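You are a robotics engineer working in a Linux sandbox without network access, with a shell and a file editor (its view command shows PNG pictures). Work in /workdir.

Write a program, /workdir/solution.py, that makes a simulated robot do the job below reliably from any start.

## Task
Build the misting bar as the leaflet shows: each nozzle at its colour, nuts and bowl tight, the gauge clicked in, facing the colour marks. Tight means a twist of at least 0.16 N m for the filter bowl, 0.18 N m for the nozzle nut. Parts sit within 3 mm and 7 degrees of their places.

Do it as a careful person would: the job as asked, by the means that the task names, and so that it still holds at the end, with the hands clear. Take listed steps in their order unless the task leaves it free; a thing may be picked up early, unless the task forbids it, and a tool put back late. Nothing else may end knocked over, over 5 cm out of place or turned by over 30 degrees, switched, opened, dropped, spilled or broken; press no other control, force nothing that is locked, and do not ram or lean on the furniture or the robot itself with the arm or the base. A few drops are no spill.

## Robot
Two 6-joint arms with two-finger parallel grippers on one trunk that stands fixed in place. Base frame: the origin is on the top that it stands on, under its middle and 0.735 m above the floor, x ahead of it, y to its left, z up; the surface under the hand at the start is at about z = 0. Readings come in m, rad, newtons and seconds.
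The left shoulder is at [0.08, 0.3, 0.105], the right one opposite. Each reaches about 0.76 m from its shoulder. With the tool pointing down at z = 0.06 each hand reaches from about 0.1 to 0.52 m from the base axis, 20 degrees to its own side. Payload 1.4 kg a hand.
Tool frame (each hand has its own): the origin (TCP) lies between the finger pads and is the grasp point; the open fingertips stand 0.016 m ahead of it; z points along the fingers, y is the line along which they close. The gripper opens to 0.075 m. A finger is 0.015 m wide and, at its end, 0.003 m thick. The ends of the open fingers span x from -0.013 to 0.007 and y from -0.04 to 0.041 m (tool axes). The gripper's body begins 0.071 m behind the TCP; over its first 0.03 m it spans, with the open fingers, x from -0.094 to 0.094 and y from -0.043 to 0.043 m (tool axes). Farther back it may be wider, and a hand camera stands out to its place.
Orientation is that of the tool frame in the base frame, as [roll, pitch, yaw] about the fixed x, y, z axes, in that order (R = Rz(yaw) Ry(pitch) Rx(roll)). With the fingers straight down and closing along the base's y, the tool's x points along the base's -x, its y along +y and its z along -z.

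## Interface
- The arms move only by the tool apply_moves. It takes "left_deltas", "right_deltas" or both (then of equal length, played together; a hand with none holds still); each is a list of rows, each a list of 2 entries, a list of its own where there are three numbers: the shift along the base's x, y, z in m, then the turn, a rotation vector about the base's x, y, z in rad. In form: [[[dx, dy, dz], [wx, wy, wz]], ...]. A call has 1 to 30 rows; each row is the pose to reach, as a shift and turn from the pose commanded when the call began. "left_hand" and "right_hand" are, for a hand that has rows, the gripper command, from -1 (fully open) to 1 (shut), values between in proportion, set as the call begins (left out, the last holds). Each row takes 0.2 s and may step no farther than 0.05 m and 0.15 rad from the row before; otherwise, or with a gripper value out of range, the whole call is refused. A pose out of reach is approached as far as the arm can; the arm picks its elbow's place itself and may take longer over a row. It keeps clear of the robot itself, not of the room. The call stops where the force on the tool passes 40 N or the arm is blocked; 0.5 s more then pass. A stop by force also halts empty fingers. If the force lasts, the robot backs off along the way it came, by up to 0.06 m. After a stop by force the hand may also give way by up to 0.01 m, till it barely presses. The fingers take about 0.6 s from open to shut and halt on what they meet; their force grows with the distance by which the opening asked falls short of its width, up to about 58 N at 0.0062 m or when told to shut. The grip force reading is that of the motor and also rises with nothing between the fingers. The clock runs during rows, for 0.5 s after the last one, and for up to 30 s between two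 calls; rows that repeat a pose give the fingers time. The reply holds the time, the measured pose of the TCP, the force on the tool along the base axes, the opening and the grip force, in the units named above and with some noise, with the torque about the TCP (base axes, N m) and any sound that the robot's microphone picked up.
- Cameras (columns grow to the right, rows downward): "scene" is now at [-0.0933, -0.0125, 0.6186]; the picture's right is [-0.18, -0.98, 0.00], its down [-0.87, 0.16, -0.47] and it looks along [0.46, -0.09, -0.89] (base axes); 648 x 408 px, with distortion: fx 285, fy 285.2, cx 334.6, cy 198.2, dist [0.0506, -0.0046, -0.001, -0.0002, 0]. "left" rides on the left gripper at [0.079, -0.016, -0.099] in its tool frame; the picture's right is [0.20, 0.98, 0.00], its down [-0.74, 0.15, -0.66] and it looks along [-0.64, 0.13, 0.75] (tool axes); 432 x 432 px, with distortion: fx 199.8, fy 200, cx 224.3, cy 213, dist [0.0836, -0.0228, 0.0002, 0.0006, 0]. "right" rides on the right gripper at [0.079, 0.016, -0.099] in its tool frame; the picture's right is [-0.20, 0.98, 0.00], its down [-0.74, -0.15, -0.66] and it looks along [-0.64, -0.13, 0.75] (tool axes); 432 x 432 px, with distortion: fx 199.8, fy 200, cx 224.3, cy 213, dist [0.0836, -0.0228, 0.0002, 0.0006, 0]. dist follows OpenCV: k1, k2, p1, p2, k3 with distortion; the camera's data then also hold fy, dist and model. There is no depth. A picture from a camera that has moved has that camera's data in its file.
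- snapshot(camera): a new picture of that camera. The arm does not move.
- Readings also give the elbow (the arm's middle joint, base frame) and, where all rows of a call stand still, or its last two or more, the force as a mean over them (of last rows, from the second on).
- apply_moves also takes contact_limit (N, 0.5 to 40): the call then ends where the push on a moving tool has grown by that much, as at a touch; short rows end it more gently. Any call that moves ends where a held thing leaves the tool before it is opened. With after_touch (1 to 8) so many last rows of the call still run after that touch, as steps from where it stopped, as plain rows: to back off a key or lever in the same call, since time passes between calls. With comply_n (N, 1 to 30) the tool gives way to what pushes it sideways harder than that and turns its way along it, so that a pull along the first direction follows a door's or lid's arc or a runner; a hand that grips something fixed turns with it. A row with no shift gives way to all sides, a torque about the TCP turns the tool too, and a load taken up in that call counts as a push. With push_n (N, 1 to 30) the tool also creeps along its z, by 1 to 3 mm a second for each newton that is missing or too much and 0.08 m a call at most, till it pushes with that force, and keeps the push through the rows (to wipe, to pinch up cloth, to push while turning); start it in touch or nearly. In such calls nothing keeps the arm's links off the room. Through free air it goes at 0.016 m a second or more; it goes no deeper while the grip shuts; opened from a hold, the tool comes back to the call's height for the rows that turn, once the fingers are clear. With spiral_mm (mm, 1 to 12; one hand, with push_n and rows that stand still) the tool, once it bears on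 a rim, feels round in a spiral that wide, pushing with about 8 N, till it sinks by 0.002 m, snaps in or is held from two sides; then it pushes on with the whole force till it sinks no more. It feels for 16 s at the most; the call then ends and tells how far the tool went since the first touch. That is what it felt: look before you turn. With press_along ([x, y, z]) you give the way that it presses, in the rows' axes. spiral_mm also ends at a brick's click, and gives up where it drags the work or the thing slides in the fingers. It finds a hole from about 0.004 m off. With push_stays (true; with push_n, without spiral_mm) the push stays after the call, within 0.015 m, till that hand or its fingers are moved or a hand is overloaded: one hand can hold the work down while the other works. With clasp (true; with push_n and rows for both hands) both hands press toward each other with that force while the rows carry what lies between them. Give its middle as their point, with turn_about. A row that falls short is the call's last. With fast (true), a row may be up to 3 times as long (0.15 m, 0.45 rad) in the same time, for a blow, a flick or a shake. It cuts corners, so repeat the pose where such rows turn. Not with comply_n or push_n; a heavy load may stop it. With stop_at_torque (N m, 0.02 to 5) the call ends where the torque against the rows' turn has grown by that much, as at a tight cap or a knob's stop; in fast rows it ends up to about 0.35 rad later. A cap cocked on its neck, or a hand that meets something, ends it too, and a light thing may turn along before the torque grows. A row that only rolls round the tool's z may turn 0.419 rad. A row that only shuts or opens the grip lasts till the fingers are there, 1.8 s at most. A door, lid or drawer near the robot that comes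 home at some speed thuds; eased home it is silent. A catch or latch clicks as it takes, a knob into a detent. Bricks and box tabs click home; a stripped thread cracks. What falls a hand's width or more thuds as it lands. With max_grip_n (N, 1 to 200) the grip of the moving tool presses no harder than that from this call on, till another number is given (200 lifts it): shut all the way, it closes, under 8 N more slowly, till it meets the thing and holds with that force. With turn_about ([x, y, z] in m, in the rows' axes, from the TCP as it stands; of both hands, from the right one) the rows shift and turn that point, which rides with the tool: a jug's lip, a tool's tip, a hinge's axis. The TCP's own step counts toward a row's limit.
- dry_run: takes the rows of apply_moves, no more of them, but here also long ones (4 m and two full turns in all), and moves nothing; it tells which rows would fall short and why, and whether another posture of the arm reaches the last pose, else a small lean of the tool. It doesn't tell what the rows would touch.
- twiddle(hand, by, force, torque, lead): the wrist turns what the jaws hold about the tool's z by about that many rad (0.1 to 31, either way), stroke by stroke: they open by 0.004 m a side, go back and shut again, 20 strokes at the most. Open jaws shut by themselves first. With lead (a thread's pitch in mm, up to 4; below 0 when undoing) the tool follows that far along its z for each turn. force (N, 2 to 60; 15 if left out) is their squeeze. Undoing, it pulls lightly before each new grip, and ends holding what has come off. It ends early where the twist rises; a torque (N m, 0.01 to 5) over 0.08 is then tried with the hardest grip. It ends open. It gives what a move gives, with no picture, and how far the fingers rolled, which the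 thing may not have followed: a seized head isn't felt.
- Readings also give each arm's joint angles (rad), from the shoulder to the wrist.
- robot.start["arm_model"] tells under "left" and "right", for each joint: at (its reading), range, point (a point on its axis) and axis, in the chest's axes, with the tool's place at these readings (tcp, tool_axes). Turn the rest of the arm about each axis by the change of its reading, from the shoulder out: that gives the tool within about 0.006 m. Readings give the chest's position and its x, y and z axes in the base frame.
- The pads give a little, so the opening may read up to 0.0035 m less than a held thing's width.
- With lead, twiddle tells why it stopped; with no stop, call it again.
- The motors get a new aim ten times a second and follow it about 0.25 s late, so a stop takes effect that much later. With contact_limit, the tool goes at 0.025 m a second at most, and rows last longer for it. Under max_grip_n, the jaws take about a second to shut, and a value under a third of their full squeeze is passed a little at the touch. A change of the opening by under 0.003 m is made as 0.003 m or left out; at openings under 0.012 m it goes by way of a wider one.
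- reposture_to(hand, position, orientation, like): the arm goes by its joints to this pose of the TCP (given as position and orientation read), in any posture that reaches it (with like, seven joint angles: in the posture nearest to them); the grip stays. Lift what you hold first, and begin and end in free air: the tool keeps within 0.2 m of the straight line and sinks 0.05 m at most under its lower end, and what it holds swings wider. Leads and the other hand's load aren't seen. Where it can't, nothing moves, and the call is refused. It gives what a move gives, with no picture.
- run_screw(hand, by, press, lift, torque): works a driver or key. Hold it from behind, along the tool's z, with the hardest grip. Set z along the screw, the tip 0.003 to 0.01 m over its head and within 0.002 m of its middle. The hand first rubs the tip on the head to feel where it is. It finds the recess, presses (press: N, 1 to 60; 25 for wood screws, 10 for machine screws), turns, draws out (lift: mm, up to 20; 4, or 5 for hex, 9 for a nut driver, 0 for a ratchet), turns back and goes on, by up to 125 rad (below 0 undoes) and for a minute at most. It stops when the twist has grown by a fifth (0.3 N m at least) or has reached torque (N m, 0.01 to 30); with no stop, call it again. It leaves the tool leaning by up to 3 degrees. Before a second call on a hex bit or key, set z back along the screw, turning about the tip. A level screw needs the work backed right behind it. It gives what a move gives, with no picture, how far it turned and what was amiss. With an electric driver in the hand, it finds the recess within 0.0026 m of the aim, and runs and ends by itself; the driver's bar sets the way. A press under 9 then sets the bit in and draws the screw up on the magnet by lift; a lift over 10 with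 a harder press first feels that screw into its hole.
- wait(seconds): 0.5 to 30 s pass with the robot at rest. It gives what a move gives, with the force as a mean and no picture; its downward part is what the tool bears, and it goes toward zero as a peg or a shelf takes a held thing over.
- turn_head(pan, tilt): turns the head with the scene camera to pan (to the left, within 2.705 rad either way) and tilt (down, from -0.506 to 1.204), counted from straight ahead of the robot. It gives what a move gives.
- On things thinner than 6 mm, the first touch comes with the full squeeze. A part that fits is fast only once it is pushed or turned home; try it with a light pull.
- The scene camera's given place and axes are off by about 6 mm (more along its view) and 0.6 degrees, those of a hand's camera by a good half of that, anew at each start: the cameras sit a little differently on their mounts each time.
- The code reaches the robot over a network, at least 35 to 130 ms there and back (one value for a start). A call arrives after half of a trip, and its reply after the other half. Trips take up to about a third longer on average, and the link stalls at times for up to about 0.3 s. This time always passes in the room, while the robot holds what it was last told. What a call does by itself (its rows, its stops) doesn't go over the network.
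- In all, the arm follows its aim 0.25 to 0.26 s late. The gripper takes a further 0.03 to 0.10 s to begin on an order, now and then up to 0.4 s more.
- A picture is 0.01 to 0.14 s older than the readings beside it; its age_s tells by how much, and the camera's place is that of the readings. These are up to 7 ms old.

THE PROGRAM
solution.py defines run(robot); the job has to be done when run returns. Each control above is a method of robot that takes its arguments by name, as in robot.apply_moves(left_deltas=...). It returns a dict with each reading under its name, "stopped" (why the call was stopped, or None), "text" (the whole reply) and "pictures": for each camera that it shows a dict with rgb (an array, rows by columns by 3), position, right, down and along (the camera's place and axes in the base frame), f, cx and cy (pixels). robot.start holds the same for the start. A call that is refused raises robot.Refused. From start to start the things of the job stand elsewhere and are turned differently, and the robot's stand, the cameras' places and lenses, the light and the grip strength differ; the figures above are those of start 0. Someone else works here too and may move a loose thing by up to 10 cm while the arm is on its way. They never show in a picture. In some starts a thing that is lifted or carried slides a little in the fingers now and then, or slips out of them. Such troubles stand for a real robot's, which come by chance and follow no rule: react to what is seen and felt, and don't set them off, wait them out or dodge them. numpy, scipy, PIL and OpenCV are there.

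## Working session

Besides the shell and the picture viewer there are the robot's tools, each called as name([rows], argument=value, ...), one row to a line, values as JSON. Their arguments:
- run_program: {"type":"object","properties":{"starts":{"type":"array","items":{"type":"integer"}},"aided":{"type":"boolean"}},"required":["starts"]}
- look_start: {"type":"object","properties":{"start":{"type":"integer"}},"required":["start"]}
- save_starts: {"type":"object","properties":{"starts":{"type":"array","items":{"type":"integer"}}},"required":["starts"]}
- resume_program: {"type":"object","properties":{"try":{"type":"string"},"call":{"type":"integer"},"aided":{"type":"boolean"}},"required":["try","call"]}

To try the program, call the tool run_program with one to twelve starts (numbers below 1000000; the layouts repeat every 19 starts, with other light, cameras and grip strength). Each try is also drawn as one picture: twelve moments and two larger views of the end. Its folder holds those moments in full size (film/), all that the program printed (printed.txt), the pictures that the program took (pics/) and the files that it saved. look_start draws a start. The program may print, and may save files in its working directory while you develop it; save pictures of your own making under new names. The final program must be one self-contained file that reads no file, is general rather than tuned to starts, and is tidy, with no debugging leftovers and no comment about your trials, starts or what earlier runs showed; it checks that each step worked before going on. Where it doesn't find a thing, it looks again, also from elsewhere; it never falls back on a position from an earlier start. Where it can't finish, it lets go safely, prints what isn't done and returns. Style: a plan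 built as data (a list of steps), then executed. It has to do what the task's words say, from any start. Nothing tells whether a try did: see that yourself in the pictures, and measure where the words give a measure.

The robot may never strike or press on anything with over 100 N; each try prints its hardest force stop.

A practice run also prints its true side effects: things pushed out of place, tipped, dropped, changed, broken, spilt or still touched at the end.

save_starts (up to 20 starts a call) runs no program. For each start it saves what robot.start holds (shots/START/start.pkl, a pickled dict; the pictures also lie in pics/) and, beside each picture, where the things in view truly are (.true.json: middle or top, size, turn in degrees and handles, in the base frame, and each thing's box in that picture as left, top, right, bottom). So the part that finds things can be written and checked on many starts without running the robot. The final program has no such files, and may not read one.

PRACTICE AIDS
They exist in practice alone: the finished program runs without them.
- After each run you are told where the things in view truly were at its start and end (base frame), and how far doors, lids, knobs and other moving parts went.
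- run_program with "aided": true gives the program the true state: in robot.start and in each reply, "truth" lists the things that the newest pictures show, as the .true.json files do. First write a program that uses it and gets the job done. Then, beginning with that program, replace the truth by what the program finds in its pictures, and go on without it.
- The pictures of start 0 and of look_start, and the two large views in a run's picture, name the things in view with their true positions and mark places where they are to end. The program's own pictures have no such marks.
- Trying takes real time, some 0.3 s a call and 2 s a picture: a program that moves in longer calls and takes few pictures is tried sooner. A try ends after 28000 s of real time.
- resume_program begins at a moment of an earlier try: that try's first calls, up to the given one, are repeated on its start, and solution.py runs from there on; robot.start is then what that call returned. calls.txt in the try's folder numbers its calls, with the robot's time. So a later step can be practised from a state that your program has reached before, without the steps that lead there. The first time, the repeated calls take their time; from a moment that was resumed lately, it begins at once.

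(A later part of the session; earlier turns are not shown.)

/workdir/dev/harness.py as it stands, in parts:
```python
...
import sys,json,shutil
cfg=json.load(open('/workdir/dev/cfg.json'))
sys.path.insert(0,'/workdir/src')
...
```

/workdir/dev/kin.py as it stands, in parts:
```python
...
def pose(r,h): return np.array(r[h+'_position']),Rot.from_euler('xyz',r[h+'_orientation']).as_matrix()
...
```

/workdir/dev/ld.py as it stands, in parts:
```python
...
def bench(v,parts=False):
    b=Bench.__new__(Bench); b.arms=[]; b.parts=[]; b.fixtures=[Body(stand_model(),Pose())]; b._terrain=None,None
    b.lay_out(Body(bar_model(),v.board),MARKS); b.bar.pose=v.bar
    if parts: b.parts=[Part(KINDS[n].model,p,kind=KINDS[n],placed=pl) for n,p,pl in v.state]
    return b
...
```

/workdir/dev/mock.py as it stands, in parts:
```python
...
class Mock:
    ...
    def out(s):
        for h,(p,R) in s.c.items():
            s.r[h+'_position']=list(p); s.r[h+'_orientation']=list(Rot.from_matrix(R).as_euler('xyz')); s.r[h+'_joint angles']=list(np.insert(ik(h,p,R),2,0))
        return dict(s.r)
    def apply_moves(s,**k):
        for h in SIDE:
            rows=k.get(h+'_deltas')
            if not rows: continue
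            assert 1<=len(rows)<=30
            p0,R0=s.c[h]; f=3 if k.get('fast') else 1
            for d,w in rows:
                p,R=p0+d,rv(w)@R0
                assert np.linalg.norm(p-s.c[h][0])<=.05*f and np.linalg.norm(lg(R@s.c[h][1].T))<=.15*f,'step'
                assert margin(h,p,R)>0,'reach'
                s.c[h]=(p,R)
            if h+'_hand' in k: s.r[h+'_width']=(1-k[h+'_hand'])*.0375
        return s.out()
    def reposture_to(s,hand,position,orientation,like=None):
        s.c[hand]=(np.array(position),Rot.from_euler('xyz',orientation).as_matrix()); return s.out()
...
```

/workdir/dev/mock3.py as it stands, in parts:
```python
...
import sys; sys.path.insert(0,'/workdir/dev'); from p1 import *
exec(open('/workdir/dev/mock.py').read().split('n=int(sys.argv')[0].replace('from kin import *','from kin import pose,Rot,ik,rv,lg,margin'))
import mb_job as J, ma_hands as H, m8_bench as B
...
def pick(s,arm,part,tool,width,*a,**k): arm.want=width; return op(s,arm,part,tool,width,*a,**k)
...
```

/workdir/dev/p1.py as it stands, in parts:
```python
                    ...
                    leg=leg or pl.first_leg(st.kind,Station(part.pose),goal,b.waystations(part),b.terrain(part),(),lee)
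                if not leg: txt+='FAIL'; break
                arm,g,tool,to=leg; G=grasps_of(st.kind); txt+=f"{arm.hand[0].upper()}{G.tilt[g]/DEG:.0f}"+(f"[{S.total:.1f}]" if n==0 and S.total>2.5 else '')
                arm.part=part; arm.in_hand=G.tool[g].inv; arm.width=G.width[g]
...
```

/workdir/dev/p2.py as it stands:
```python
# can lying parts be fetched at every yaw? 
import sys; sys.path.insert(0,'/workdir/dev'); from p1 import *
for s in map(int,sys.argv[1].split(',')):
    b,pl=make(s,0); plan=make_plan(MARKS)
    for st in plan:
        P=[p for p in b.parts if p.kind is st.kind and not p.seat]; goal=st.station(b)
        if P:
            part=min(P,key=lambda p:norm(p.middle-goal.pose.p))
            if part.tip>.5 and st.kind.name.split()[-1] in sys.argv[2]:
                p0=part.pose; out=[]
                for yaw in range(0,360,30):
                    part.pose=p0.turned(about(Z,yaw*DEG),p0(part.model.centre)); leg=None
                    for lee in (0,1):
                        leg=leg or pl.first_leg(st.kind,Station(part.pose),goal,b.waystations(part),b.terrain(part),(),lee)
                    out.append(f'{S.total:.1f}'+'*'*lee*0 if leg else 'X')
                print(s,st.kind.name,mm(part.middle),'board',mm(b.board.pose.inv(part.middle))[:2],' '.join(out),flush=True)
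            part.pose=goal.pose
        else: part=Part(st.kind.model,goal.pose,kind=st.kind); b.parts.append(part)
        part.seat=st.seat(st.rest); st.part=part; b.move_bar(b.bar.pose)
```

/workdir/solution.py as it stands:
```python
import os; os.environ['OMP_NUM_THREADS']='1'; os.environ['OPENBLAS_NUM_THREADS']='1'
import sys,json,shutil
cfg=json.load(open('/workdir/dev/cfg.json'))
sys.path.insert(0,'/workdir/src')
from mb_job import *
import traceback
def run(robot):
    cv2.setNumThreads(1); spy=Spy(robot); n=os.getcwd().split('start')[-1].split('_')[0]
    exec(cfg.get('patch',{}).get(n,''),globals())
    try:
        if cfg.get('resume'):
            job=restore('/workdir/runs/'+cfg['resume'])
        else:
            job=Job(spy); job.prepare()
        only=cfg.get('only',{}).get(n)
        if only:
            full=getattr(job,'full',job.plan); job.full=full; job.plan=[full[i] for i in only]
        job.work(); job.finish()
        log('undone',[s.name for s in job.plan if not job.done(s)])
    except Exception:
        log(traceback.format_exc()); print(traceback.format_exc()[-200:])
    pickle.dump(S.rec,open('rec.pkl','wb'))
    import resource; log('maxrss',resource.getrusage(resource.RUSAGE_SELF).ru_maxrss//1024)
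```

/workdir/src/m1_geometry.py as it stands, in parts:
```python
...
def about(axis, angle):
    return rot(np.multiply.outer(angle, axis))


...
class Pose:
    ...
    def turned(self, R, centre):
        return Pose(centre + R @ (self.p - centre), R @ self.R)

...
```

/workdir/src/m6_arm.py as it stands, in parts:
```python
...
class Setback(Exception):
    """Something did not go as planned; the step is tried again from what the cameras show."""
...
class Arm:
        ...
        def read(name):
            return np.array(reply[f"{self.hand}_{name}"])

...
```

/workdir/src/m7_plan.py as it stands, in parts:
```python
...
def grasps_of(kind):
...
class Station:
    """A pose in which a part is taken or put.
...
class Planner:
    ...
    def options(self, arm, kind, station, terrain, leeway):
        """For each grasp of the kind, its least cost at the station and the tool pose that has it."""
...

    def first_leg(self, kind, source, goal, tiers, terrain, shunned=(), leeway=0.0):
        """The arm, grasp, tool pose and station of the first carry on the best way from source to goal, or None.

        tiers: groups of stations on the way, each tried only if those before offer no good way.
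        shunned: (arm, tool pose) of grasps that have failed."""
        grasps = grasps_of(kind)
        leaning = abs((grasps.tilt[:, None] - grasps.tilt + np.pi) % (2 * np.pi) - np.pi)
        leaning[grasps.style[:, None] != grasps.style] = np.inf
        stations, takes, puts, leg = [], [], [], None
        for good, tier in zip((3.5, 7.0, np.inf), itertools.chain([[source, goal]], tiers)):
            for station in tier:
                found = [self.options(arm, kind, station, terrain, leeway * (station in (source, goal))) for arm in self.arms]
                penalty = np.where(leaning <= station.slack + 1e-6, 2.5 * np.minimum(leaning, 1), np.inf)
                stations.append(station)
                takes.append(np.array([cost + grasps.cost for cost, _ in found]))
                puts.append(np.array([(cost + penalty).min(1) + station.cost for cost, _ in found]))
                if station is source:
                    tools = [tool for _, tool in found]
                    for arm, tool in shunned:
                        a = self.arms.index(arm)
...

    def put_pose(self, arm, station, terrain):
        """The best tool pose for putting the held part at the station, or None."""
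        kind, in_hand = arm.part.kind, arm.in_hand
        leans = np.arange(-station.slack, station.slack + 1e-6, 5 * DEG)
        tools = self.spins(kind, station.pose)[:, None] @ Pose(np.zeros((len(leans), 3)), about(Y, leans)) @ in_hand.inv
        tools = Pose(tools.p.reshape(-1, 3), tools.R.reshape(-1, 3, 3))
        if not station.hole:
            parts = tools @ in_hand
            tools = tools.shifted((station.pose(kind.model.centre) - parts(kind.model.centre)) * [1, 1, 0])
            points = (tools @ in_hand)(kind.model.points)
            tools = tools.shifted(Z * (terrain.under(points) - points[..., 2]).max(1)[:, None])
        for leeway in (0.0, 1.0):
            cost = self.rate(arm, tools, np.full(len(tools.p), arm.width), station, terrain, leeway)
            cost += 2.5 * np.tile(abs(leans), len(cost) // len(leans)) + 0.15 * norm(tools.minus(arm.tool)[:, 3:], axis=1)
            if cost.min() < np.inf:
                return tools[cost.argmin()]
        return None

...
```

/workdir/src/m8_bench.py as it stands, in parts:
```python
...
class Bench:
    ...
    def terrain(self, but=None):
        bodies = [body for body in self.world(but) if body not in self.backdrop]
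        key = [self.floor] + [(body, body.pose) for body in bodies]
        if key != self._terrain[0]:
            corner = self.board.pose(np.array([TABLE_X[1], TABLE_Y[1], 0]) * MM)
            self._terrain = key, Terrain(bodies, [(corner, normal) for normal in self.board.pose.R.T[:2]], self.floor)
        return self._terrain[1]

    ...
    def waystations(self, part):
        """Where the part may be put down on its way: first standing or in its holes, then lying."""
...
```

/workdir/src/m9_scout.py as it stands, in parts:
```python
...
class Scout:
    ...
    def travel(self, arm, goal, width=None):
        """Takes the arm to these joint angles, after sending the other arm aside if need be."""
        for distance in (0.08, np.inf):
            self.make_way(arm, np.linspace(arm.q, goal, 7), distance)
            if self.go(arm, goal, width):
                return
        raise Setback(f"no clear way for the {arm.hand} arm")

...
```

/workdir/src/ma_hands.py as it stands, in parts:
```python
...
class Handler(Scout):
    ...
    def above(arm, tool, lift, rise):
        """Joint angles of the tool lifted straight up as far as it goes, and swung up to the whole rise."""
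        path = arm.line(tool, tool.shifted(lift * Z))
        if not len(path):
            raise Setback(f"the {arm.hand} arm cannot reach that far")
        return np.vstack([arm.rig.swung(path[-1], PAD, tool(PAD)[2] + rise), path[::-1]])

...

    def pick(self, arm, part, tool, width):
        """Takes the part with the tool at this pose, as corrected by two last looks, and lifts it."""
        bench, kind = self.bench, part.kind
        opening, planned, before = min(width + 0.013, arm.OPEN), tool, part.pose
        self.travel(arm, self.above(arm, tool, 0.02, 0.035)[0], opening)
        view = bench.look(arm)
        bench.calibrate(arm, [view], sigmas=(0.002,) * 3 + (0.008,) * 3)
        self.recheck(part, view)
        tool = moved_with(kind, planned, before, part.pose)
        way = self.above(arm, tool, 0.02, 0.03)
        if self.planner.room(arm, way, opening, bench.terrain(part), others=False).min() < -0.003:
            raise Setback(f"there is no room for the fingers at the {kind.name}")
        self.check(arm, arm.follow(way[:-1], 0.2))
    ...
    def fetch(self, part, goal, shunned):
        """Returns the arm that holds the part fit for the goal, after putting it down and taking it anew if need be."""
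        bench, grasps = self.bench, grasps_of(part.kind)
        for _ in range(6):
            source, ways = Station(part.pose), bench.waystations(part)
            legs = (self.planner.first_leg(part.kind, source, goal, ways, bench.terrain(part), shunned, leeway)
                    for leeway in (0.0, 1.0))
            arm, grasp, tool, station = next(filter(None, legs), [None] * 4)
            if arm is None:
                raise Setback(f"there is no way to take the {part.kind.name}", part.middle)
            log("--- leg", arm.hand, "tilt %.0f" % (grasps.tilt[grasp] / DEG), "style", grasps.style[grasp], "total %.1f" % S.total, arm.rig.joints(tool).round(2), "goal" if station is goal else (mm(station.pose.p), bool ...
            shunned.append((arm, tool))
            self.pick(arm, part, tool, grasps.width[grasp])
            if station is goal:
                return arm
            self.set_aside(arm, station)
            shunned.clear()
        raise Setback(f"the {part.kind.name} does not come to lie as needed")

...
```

```bash
cd /workdir; python3 - <<'E'
import sys; sys.path.insert(0,'dev'); from ed import sub
sub('m7','about(Y, leans)) @ in_hand.inv','about(in_hand.R[1], leans)) @ in_hand.inv')
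sub('m7','''    def put_pose(''','''    def way(self, part, goal, tiers, terrain, shunned):
        """The first carry for a part, with the width to which the fingers open; or None.

        Where no square grasp fits, the fingers come askew and turn the part as they close."""
        kind = part.kind
        centre = part.pose(kind.holds[0][1] * MM * Z)
        for leeway, skew in ((0, 0), (1, 0), (1, 25), (1, -25), (1, 45), (1, -45)):
            source = Station(part.pose.turned(about(Z, skew * DEG), centre), gap=0.013 + 0.0003 * abs(skew) * kind.round)
            leg = self.first_leg(kind, source, goal, tiers, terrain, shunned, leeway)
            if leg:
                arm, grasp, tool, station = leg
                width = grasps_of(kind).width[grasp]
                S.grasp = grasp, leeway, skew  # dev
                return arm, tool, width, min(width + source.gap, arm.OPEN), station
        return None

    def put_pose(''')
sub('ma','''        bench, grasps = self.bench, grasps_of(part.kind)
        for _ in range(6):
            source, ways = Station(part.pose), bench.waystations(part)
            legs = (self.planner.first_leg(part.kind, source, goal, ways, bench.terrain(part), shunned, leeway)
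                    for leeway in (0.0, 1.0))
            arm, grasp, tool, station = next(filter(None, legs), [None] * 4)
            if arm is None:
                raise Setback(f"there is no way to take the {part.kind.name}", part.middle)
            log("--- leg", arm.hand, "tilt %.0f" % (grasps.tilt[grasp] / DEG), "style", grasps.style[grasp], "total''','''        for _ in range(6):
            way = self.planner.way(part, goal, self.bench.waystations(part), self.bench.terrain(part), shunned)
            if way is None:
                self.bench.parts.remove(part)
                raise Setback(f"there is no way to take the {part.kind.name}", part.middle)
            arm, tool, width, opening, station = way
            log("--- leg", arm.hand, "tilt %.0f" % (grasps_of(part.kind).tilt[S.grasp[0]] / DEG), "style", grasps_of(part.kind).style[S.grasp[0]], S.grasp[1:], "total''')
sub('ma','self.pick(arm, part, tool, grasps.width[grasp])','self.pick(arm, part, tool, width, opening)')
sub('ma','def pick(self, arm, part, tool, width):','def pick(self, arm, part, planned, width, opening):')
sub('ma','''        bench, kind = self.bench, part.kind
        opening, planned, before = min(width + 0.013, arm.OPEN), tool, part.pose
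        self.travel(arm, self.above(arm, tool, 0.02, 0.035)[0], opening)''','''        bench, kind, before = self.bench, part.kind, part.pose
        self.travel(arm, self.above(arm, planned, 0.02, 0.035)[0], opening)''')
s=open('dev/p2.py').read()
a=s.index("                    for lee"); b=s.index("                print(")
s=s[:a]+'''                    leg=pl.way(part,goal,b.waystations(part),b.terrain(part),())
                    out.append(f'{S.total:.1f}'+('*' if S.grasp[1] else '')+(str(S.grasp[2]) if S.grasp[2] else '') if leg else 'X')
'''+s[b:]
open('dev/p2.py','w').write(s)
s=open('dev/mock.py').read()
s=s.replace("        return s.out()\n    def reposture","        o=s.out()\n        if k.get('stop_at_torque'):\n            s.n=getattr(s,'n',0)+1\n            if s.n%4 in(3,0): o['stopped']='torque'\n        o['text']='click'\n        return o\n    def reposture")
open('dev/mock.py','w').write(s)
E
(timeout 500 python3 dev/p2.py 3,11,12 gauge,nozzle > /tmp/pa.txt 2>&1 &) ; timeout 280 python3 dev/mock3.py 1 2>&1 | tail -12; grep -c . /tmp/mock_start1/log.txt; tail -30 /tmp/mock_start1/log.txt | cut -c1-200; sleep 100; cat /tmp/pa.txt
```

```text
evtrace.py", line 47, in f
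    r=getattr(s.robot,n)(**k); S.calls+=1; s.take(r); S.last=r
  File "<string>", line 26, in apply_moves
TypeError: unsupported operand type(s) for +: 'function' and 'int'

mock ok
113
  File "<string>", line 18, in run
  File "/workdir/src/mb_job.py", line 150, in work
    if self.attempt(step.name, lambda: (self.fasten if self.seated(step) else self.fit)(step)):
       ~~~~~~~~~~~~^^^^^^^^^^^^^^^^^^^^^^^^^^^^^^^^^^^^^^^^^^^^^^^^^^^^^^^^^^^^^^^^^^^^^^^^^^^
  File "/workdir/src/mb_job.py", line 135, in attempt
    action()
    ~~~~~~^^
  File "/workdir/src/mb_job.py", line 150, in <lambda>
    if self.attempt(step.name, lambda: (self.fasten if self.seated(step) else self.fit)(step)):
                                       ~~~~~~~~~~~~~~~~~~~~~~~~~~~~~~~~~~~~~~~~~~~~~~~~^^^^^^
  File "/workdir/src/mb_job.py", line 102, in fasten
    arm = self.screw(step.part, step.torque) if step.torque else self.press(step.part)
          ~~~~~~~~~~^^^^^^^^^^^^^^^^^^^^^^^^
  File "/workdir/src/ma_hands.py", line 320, in screw
    if not self.turn(arm, part, tools, 330 // count + 1, squeeze, 1.0, 0.14):
           ~~~~~~~~~^^^^^^^^^^^^^^^^^^^^^^^^^^^^^^^^^^^^^^^^^^^^^^^^^^^^^^^^
  File "/workdir/src/ma_hands.py", line 300, in turn
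    stopped = arm.follow(path, pace, (-2.5 * Z, PAD), stop_at_torque=torque)
  File "/workdir/src/m6_arm.py", line 125, in follow
    return self.send(np.array(aims), **options)
           ~~~~~~~~~^^^^^^^^^^^^^^^^^^^^^^^^^^^
  File "/workdir/src/m6_arm.py", line 105, in send
    reply = self.note(self.robot.apply_moves(**{f"{self.hand}_deltas": deltas}, **options))
                      ~~~~~~~~~~~~~~~~~~~~~~^^^^^^^^^^^^^^^^^^^^^^^^^^^^^^^^^^^^^^^^^^^^^^
  File "/workdir/src/devtrace.py", line 47, in f
    r=getattr(s.robot,n)(**k); S.calls+=1; s.take(r); S.last=r
  File "<string>", line 26, in apply_moves
TypeError: unsupported operand type(s) for +: 'function' and 'int'

[53 0s c7] maxrss 140
```

```bash
cd /workdir; sed -i "s/s.n=getattr(s,'n',0)+1/s.n=s.__dict__.get('n',0)+1/" dev/mock.py; timeout 280 python3 dev/mock3.py 1 2>&1 | tail -12; grep -c . /tmp/mock_start1/log.txt; grep -E "!!!|=====|leg" /tmp/mock_start1/log.txt | cut -c1-170;  cat /tmp/pa.txt
```

```text
green nozzle on its strainer: the green nozzle is nowhere to be seen
green nozzle on its strainer: the green nozzle is nowhere to be seen
green nozzle on its strainer: the green nozzle is nowhere to be seen
green nozzle on its strainer: the green nozzle is nowhere to be seen
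green nozzle on its strainer: the green nozzle is nowhere to be seen
green nozzle on its strainer: the green nozzle is nowhere to be seen
green nozzle on its strainer: the green nozzle is nowhere to be seen
green nozzle on its strainer: the green nozzle is nowhere to be seen
green nozzle on its strainer: the green nozzle is nowhere to be seen
green nozzle on its strainer: the green nozzle is nowhere to be seen
Not done: green nozzle on its strainer; blue nozzle on its strainer; nut screwed over the red nozzle; nut screwed over the yellow nozzle; nut screwed over the green nozzle; nut screwed over the blue nozzle; gauge clicked in, facing the marks
mock ok
1057
[0 0s c1] ===== survey
[0 0s c1] ===== screen in the filter head
[0 0s c1] --- leg left tilt 15 style 1 (0, 0) total 0.2 [ 0.19 -0.09  2.16  0.8   1.49 -0.32] goal
[24 0s c4] ===== bowl screwed over the screen
[24 0s c4] --- leg left tilt 15 style 2 (0, 0) total 0.2 [0.03 0.2  1.88 0.77 1.58 0.03] goal
[48 0s c7] ===== bowl screwed over the screen
[76 0s c9] ===== strainer in the red port
[76 0s c9] --- leg right tilt 20 style 1 (0, 0) total 0.4 [1.06 0.71 1.17 0.88 1.58 0.02] goal
[100 0s c12] ===== strainer in the yellow port
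[100 0s c12] --- leg right tilt 10 style 1 (0, 0) total 0.5 [ 1.29  0.72  1.17  1.04  1.57 -0.02] goal
[123 0s c15] ===== strainer in the green port
[123 0s c15] --- leg left tilt 35 style 1 (0, 0) total 1.5 [ 0.29 -0.6   2.64  0.54  1.88  0.47] goal
[147 0s c17] ===== strainer in the blue port
[147 0s c17] --- leg left tilt 45 style 1 (0, 0) total 1.4 [ 0.04 -0.56  2.73  0.17  1.6   0.03] goal
[170 0s c19] ===== red nozzle on its strainer
[170 0s c21] --- leg right tilt 100 style 2 (0, 0) total 6.4 [-0.32  0.11  2.08  0.92  1.56 -0.61] (array([249.2, -15.6,  18.8]), False)
[188 0s c22] --- leg right tilt 60 style 2 (0, 0) total 4.0 [ 1.45  0.6   1.71  1.12  2.19 -1.07] (array([245.7, 155.3,  26. ]), True)
[207 0s c24] --- leg right tilt 20 style 1 (0, 0) total 0.4 [ 1.18  0.72  1.09  0.95  1.53 -0.12] goal
[228 0s c26] ===== yellow nozzle on its strainer
[228 0s c26] --- leg right tilt 10 style 1 (0, 0) total 0.2 [-0.06 -0.11  2.25  0.8   1.56 -0.06] goal
[250 0s c29] ===== green nozzle on its strainer
[314 0s c34] !!! the green nozzle is nowhere to be seen
[314 0s c34] ===== green nozzle on its strainer
[381 0s c39] !!! the green nozzle is nowhere to be seen
[381 0s c39] ===== green nozzle on its strainer
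[445 0s c44] !!! the green nozzle is nowhere to be seen
[445 0s c44] ===== green nozzle on its strainer
[512 0s c47] !!! the green nozzle is nowhere to be seen
[512 0s c47] ===== green nozzle on its strainer
[576 0s c51] !!! the green nozzle is nowhere to be seen
[576 0s c51] ===== green nozzle on its strainer
[643 0s c55] !!! the green nozzle is nowhere to be seen
[643 0s c55] ===== green nozzle on its strainer
[707 0s c59] !!! the green nozzle is nowhere to be seen
[707 0s c59] ===== green nozzle on its strainer
[774 0s c64] !!! the green nozzle is nowhere to be seen
[774 0s c64] ===== green nozzle on its strainer
[838 0s c68] !!! the green nozzle is nowhere to be seen
[838 0s c68] ===== green nozzle on its strainer
[905 0s c73] !!! the green nozzle is nowhere to be seen
[905 0s c73] ===== clearing the hands
[906 0s c73] ===== clearing the hands
3 red nozzle [ 152.  -315.    16.3] board [-174. -357.] X 7.1* X X X X 8.2*45 X 7.9*-25 7.2* X X
3 blue nozzle [ 155.  -265.    16.4] board [-171. -307.] 7.4* 7.4* 7.6*-25 X 7.2*25 7.1 4.7 7.6* X X 7.8*25 7.5
```

```bash
cd /workdir; pkill -f p2.py; python3 - <<'E'
import sys; sys.path.insert(0,'dev'); from ed import sub
sub('m7','''    def first_leg(self, kind, source, goal, tiers, terrain, shunned=(), leeway=0.0):''','''    def first_leg(self, kind, source, goal, tiers, options, shunned):''')
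sub('m7','''        shunned: (arm, tool pose) of grasps that have failed."""''','''        options: gives each arm's options at a station. shunned: (arm, tool pose) of grasps that have failed."""''')
sub('m7','''found = [self.options(arm, kind, station, terrain, leeway * (station in (source, goal))) for arm in self.arms]''','''found = options(station)''')
sub('m7','''        for leeway, skew in''','''        options = functools.lru_cache(None)(
            lambda station, leeway: [self.options(arm, kind, station, terrain, leeway) for arm in self.arms])
        for leeway, skew in''')
sub('m7','''self.first_leg(kind, source, goal, tiers, terrain, shunned, leeway)''','''self.first_leg(kind, source, goal, tiers, lambda s: options(s, leeway * (s in (source, goal))), shunned)''')
s=open('dev/p1.py').read()
a=s.index("                leg=None"); b=s.index("                if not leg")
s=s[:a]+"                leg=pl.way(part,goal,b.waystations(part),b.terrain(part),())\n"+s[b:]
s=s.replace("arm,g,tool,to=leg;","arm,tool,_,_,to=leg; g=S.grasp[0];")
open('dev/p1.py','w').write(s)
import json
json.dump({"only":{"0":[14,2,6,10],"1":[2,3,14,6],"2":[2,4,8,12],"3":[2,5,6,9],"4":[0,1],"7":[0,1],"9":[2,3,14],"11":[2,3,14],"15":[0,1],"17":[0,2,3,4,5]},"patch":{"0":"Handler.push_in=lambda *a:False"}},open('dev/cfg.json','w'))
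E
timeout 200 python3 dev/p2.py 11,12 gauge; free -m
```

```text
11 gauge [435.  123.   19.3] board [ 59. 231.] 3.5 3.5 6.0 6.1 6.5 6.5 5.9*45 6.0*25 6.4 4.4 3.9*-25 3.1*45
12 gauge [459.  294.   19.3] board [ 83. 302.] 3.8 3.6*-25 5.5*45 5.5*25 4.4 6.4 6.8*-25 6.4*45 6.9 6.5 4.5 4.0
               total        used        free      shared  buff/cache   available
Mem:            3984         372        3002          13         841        3611
Swap:              0           0           0
```

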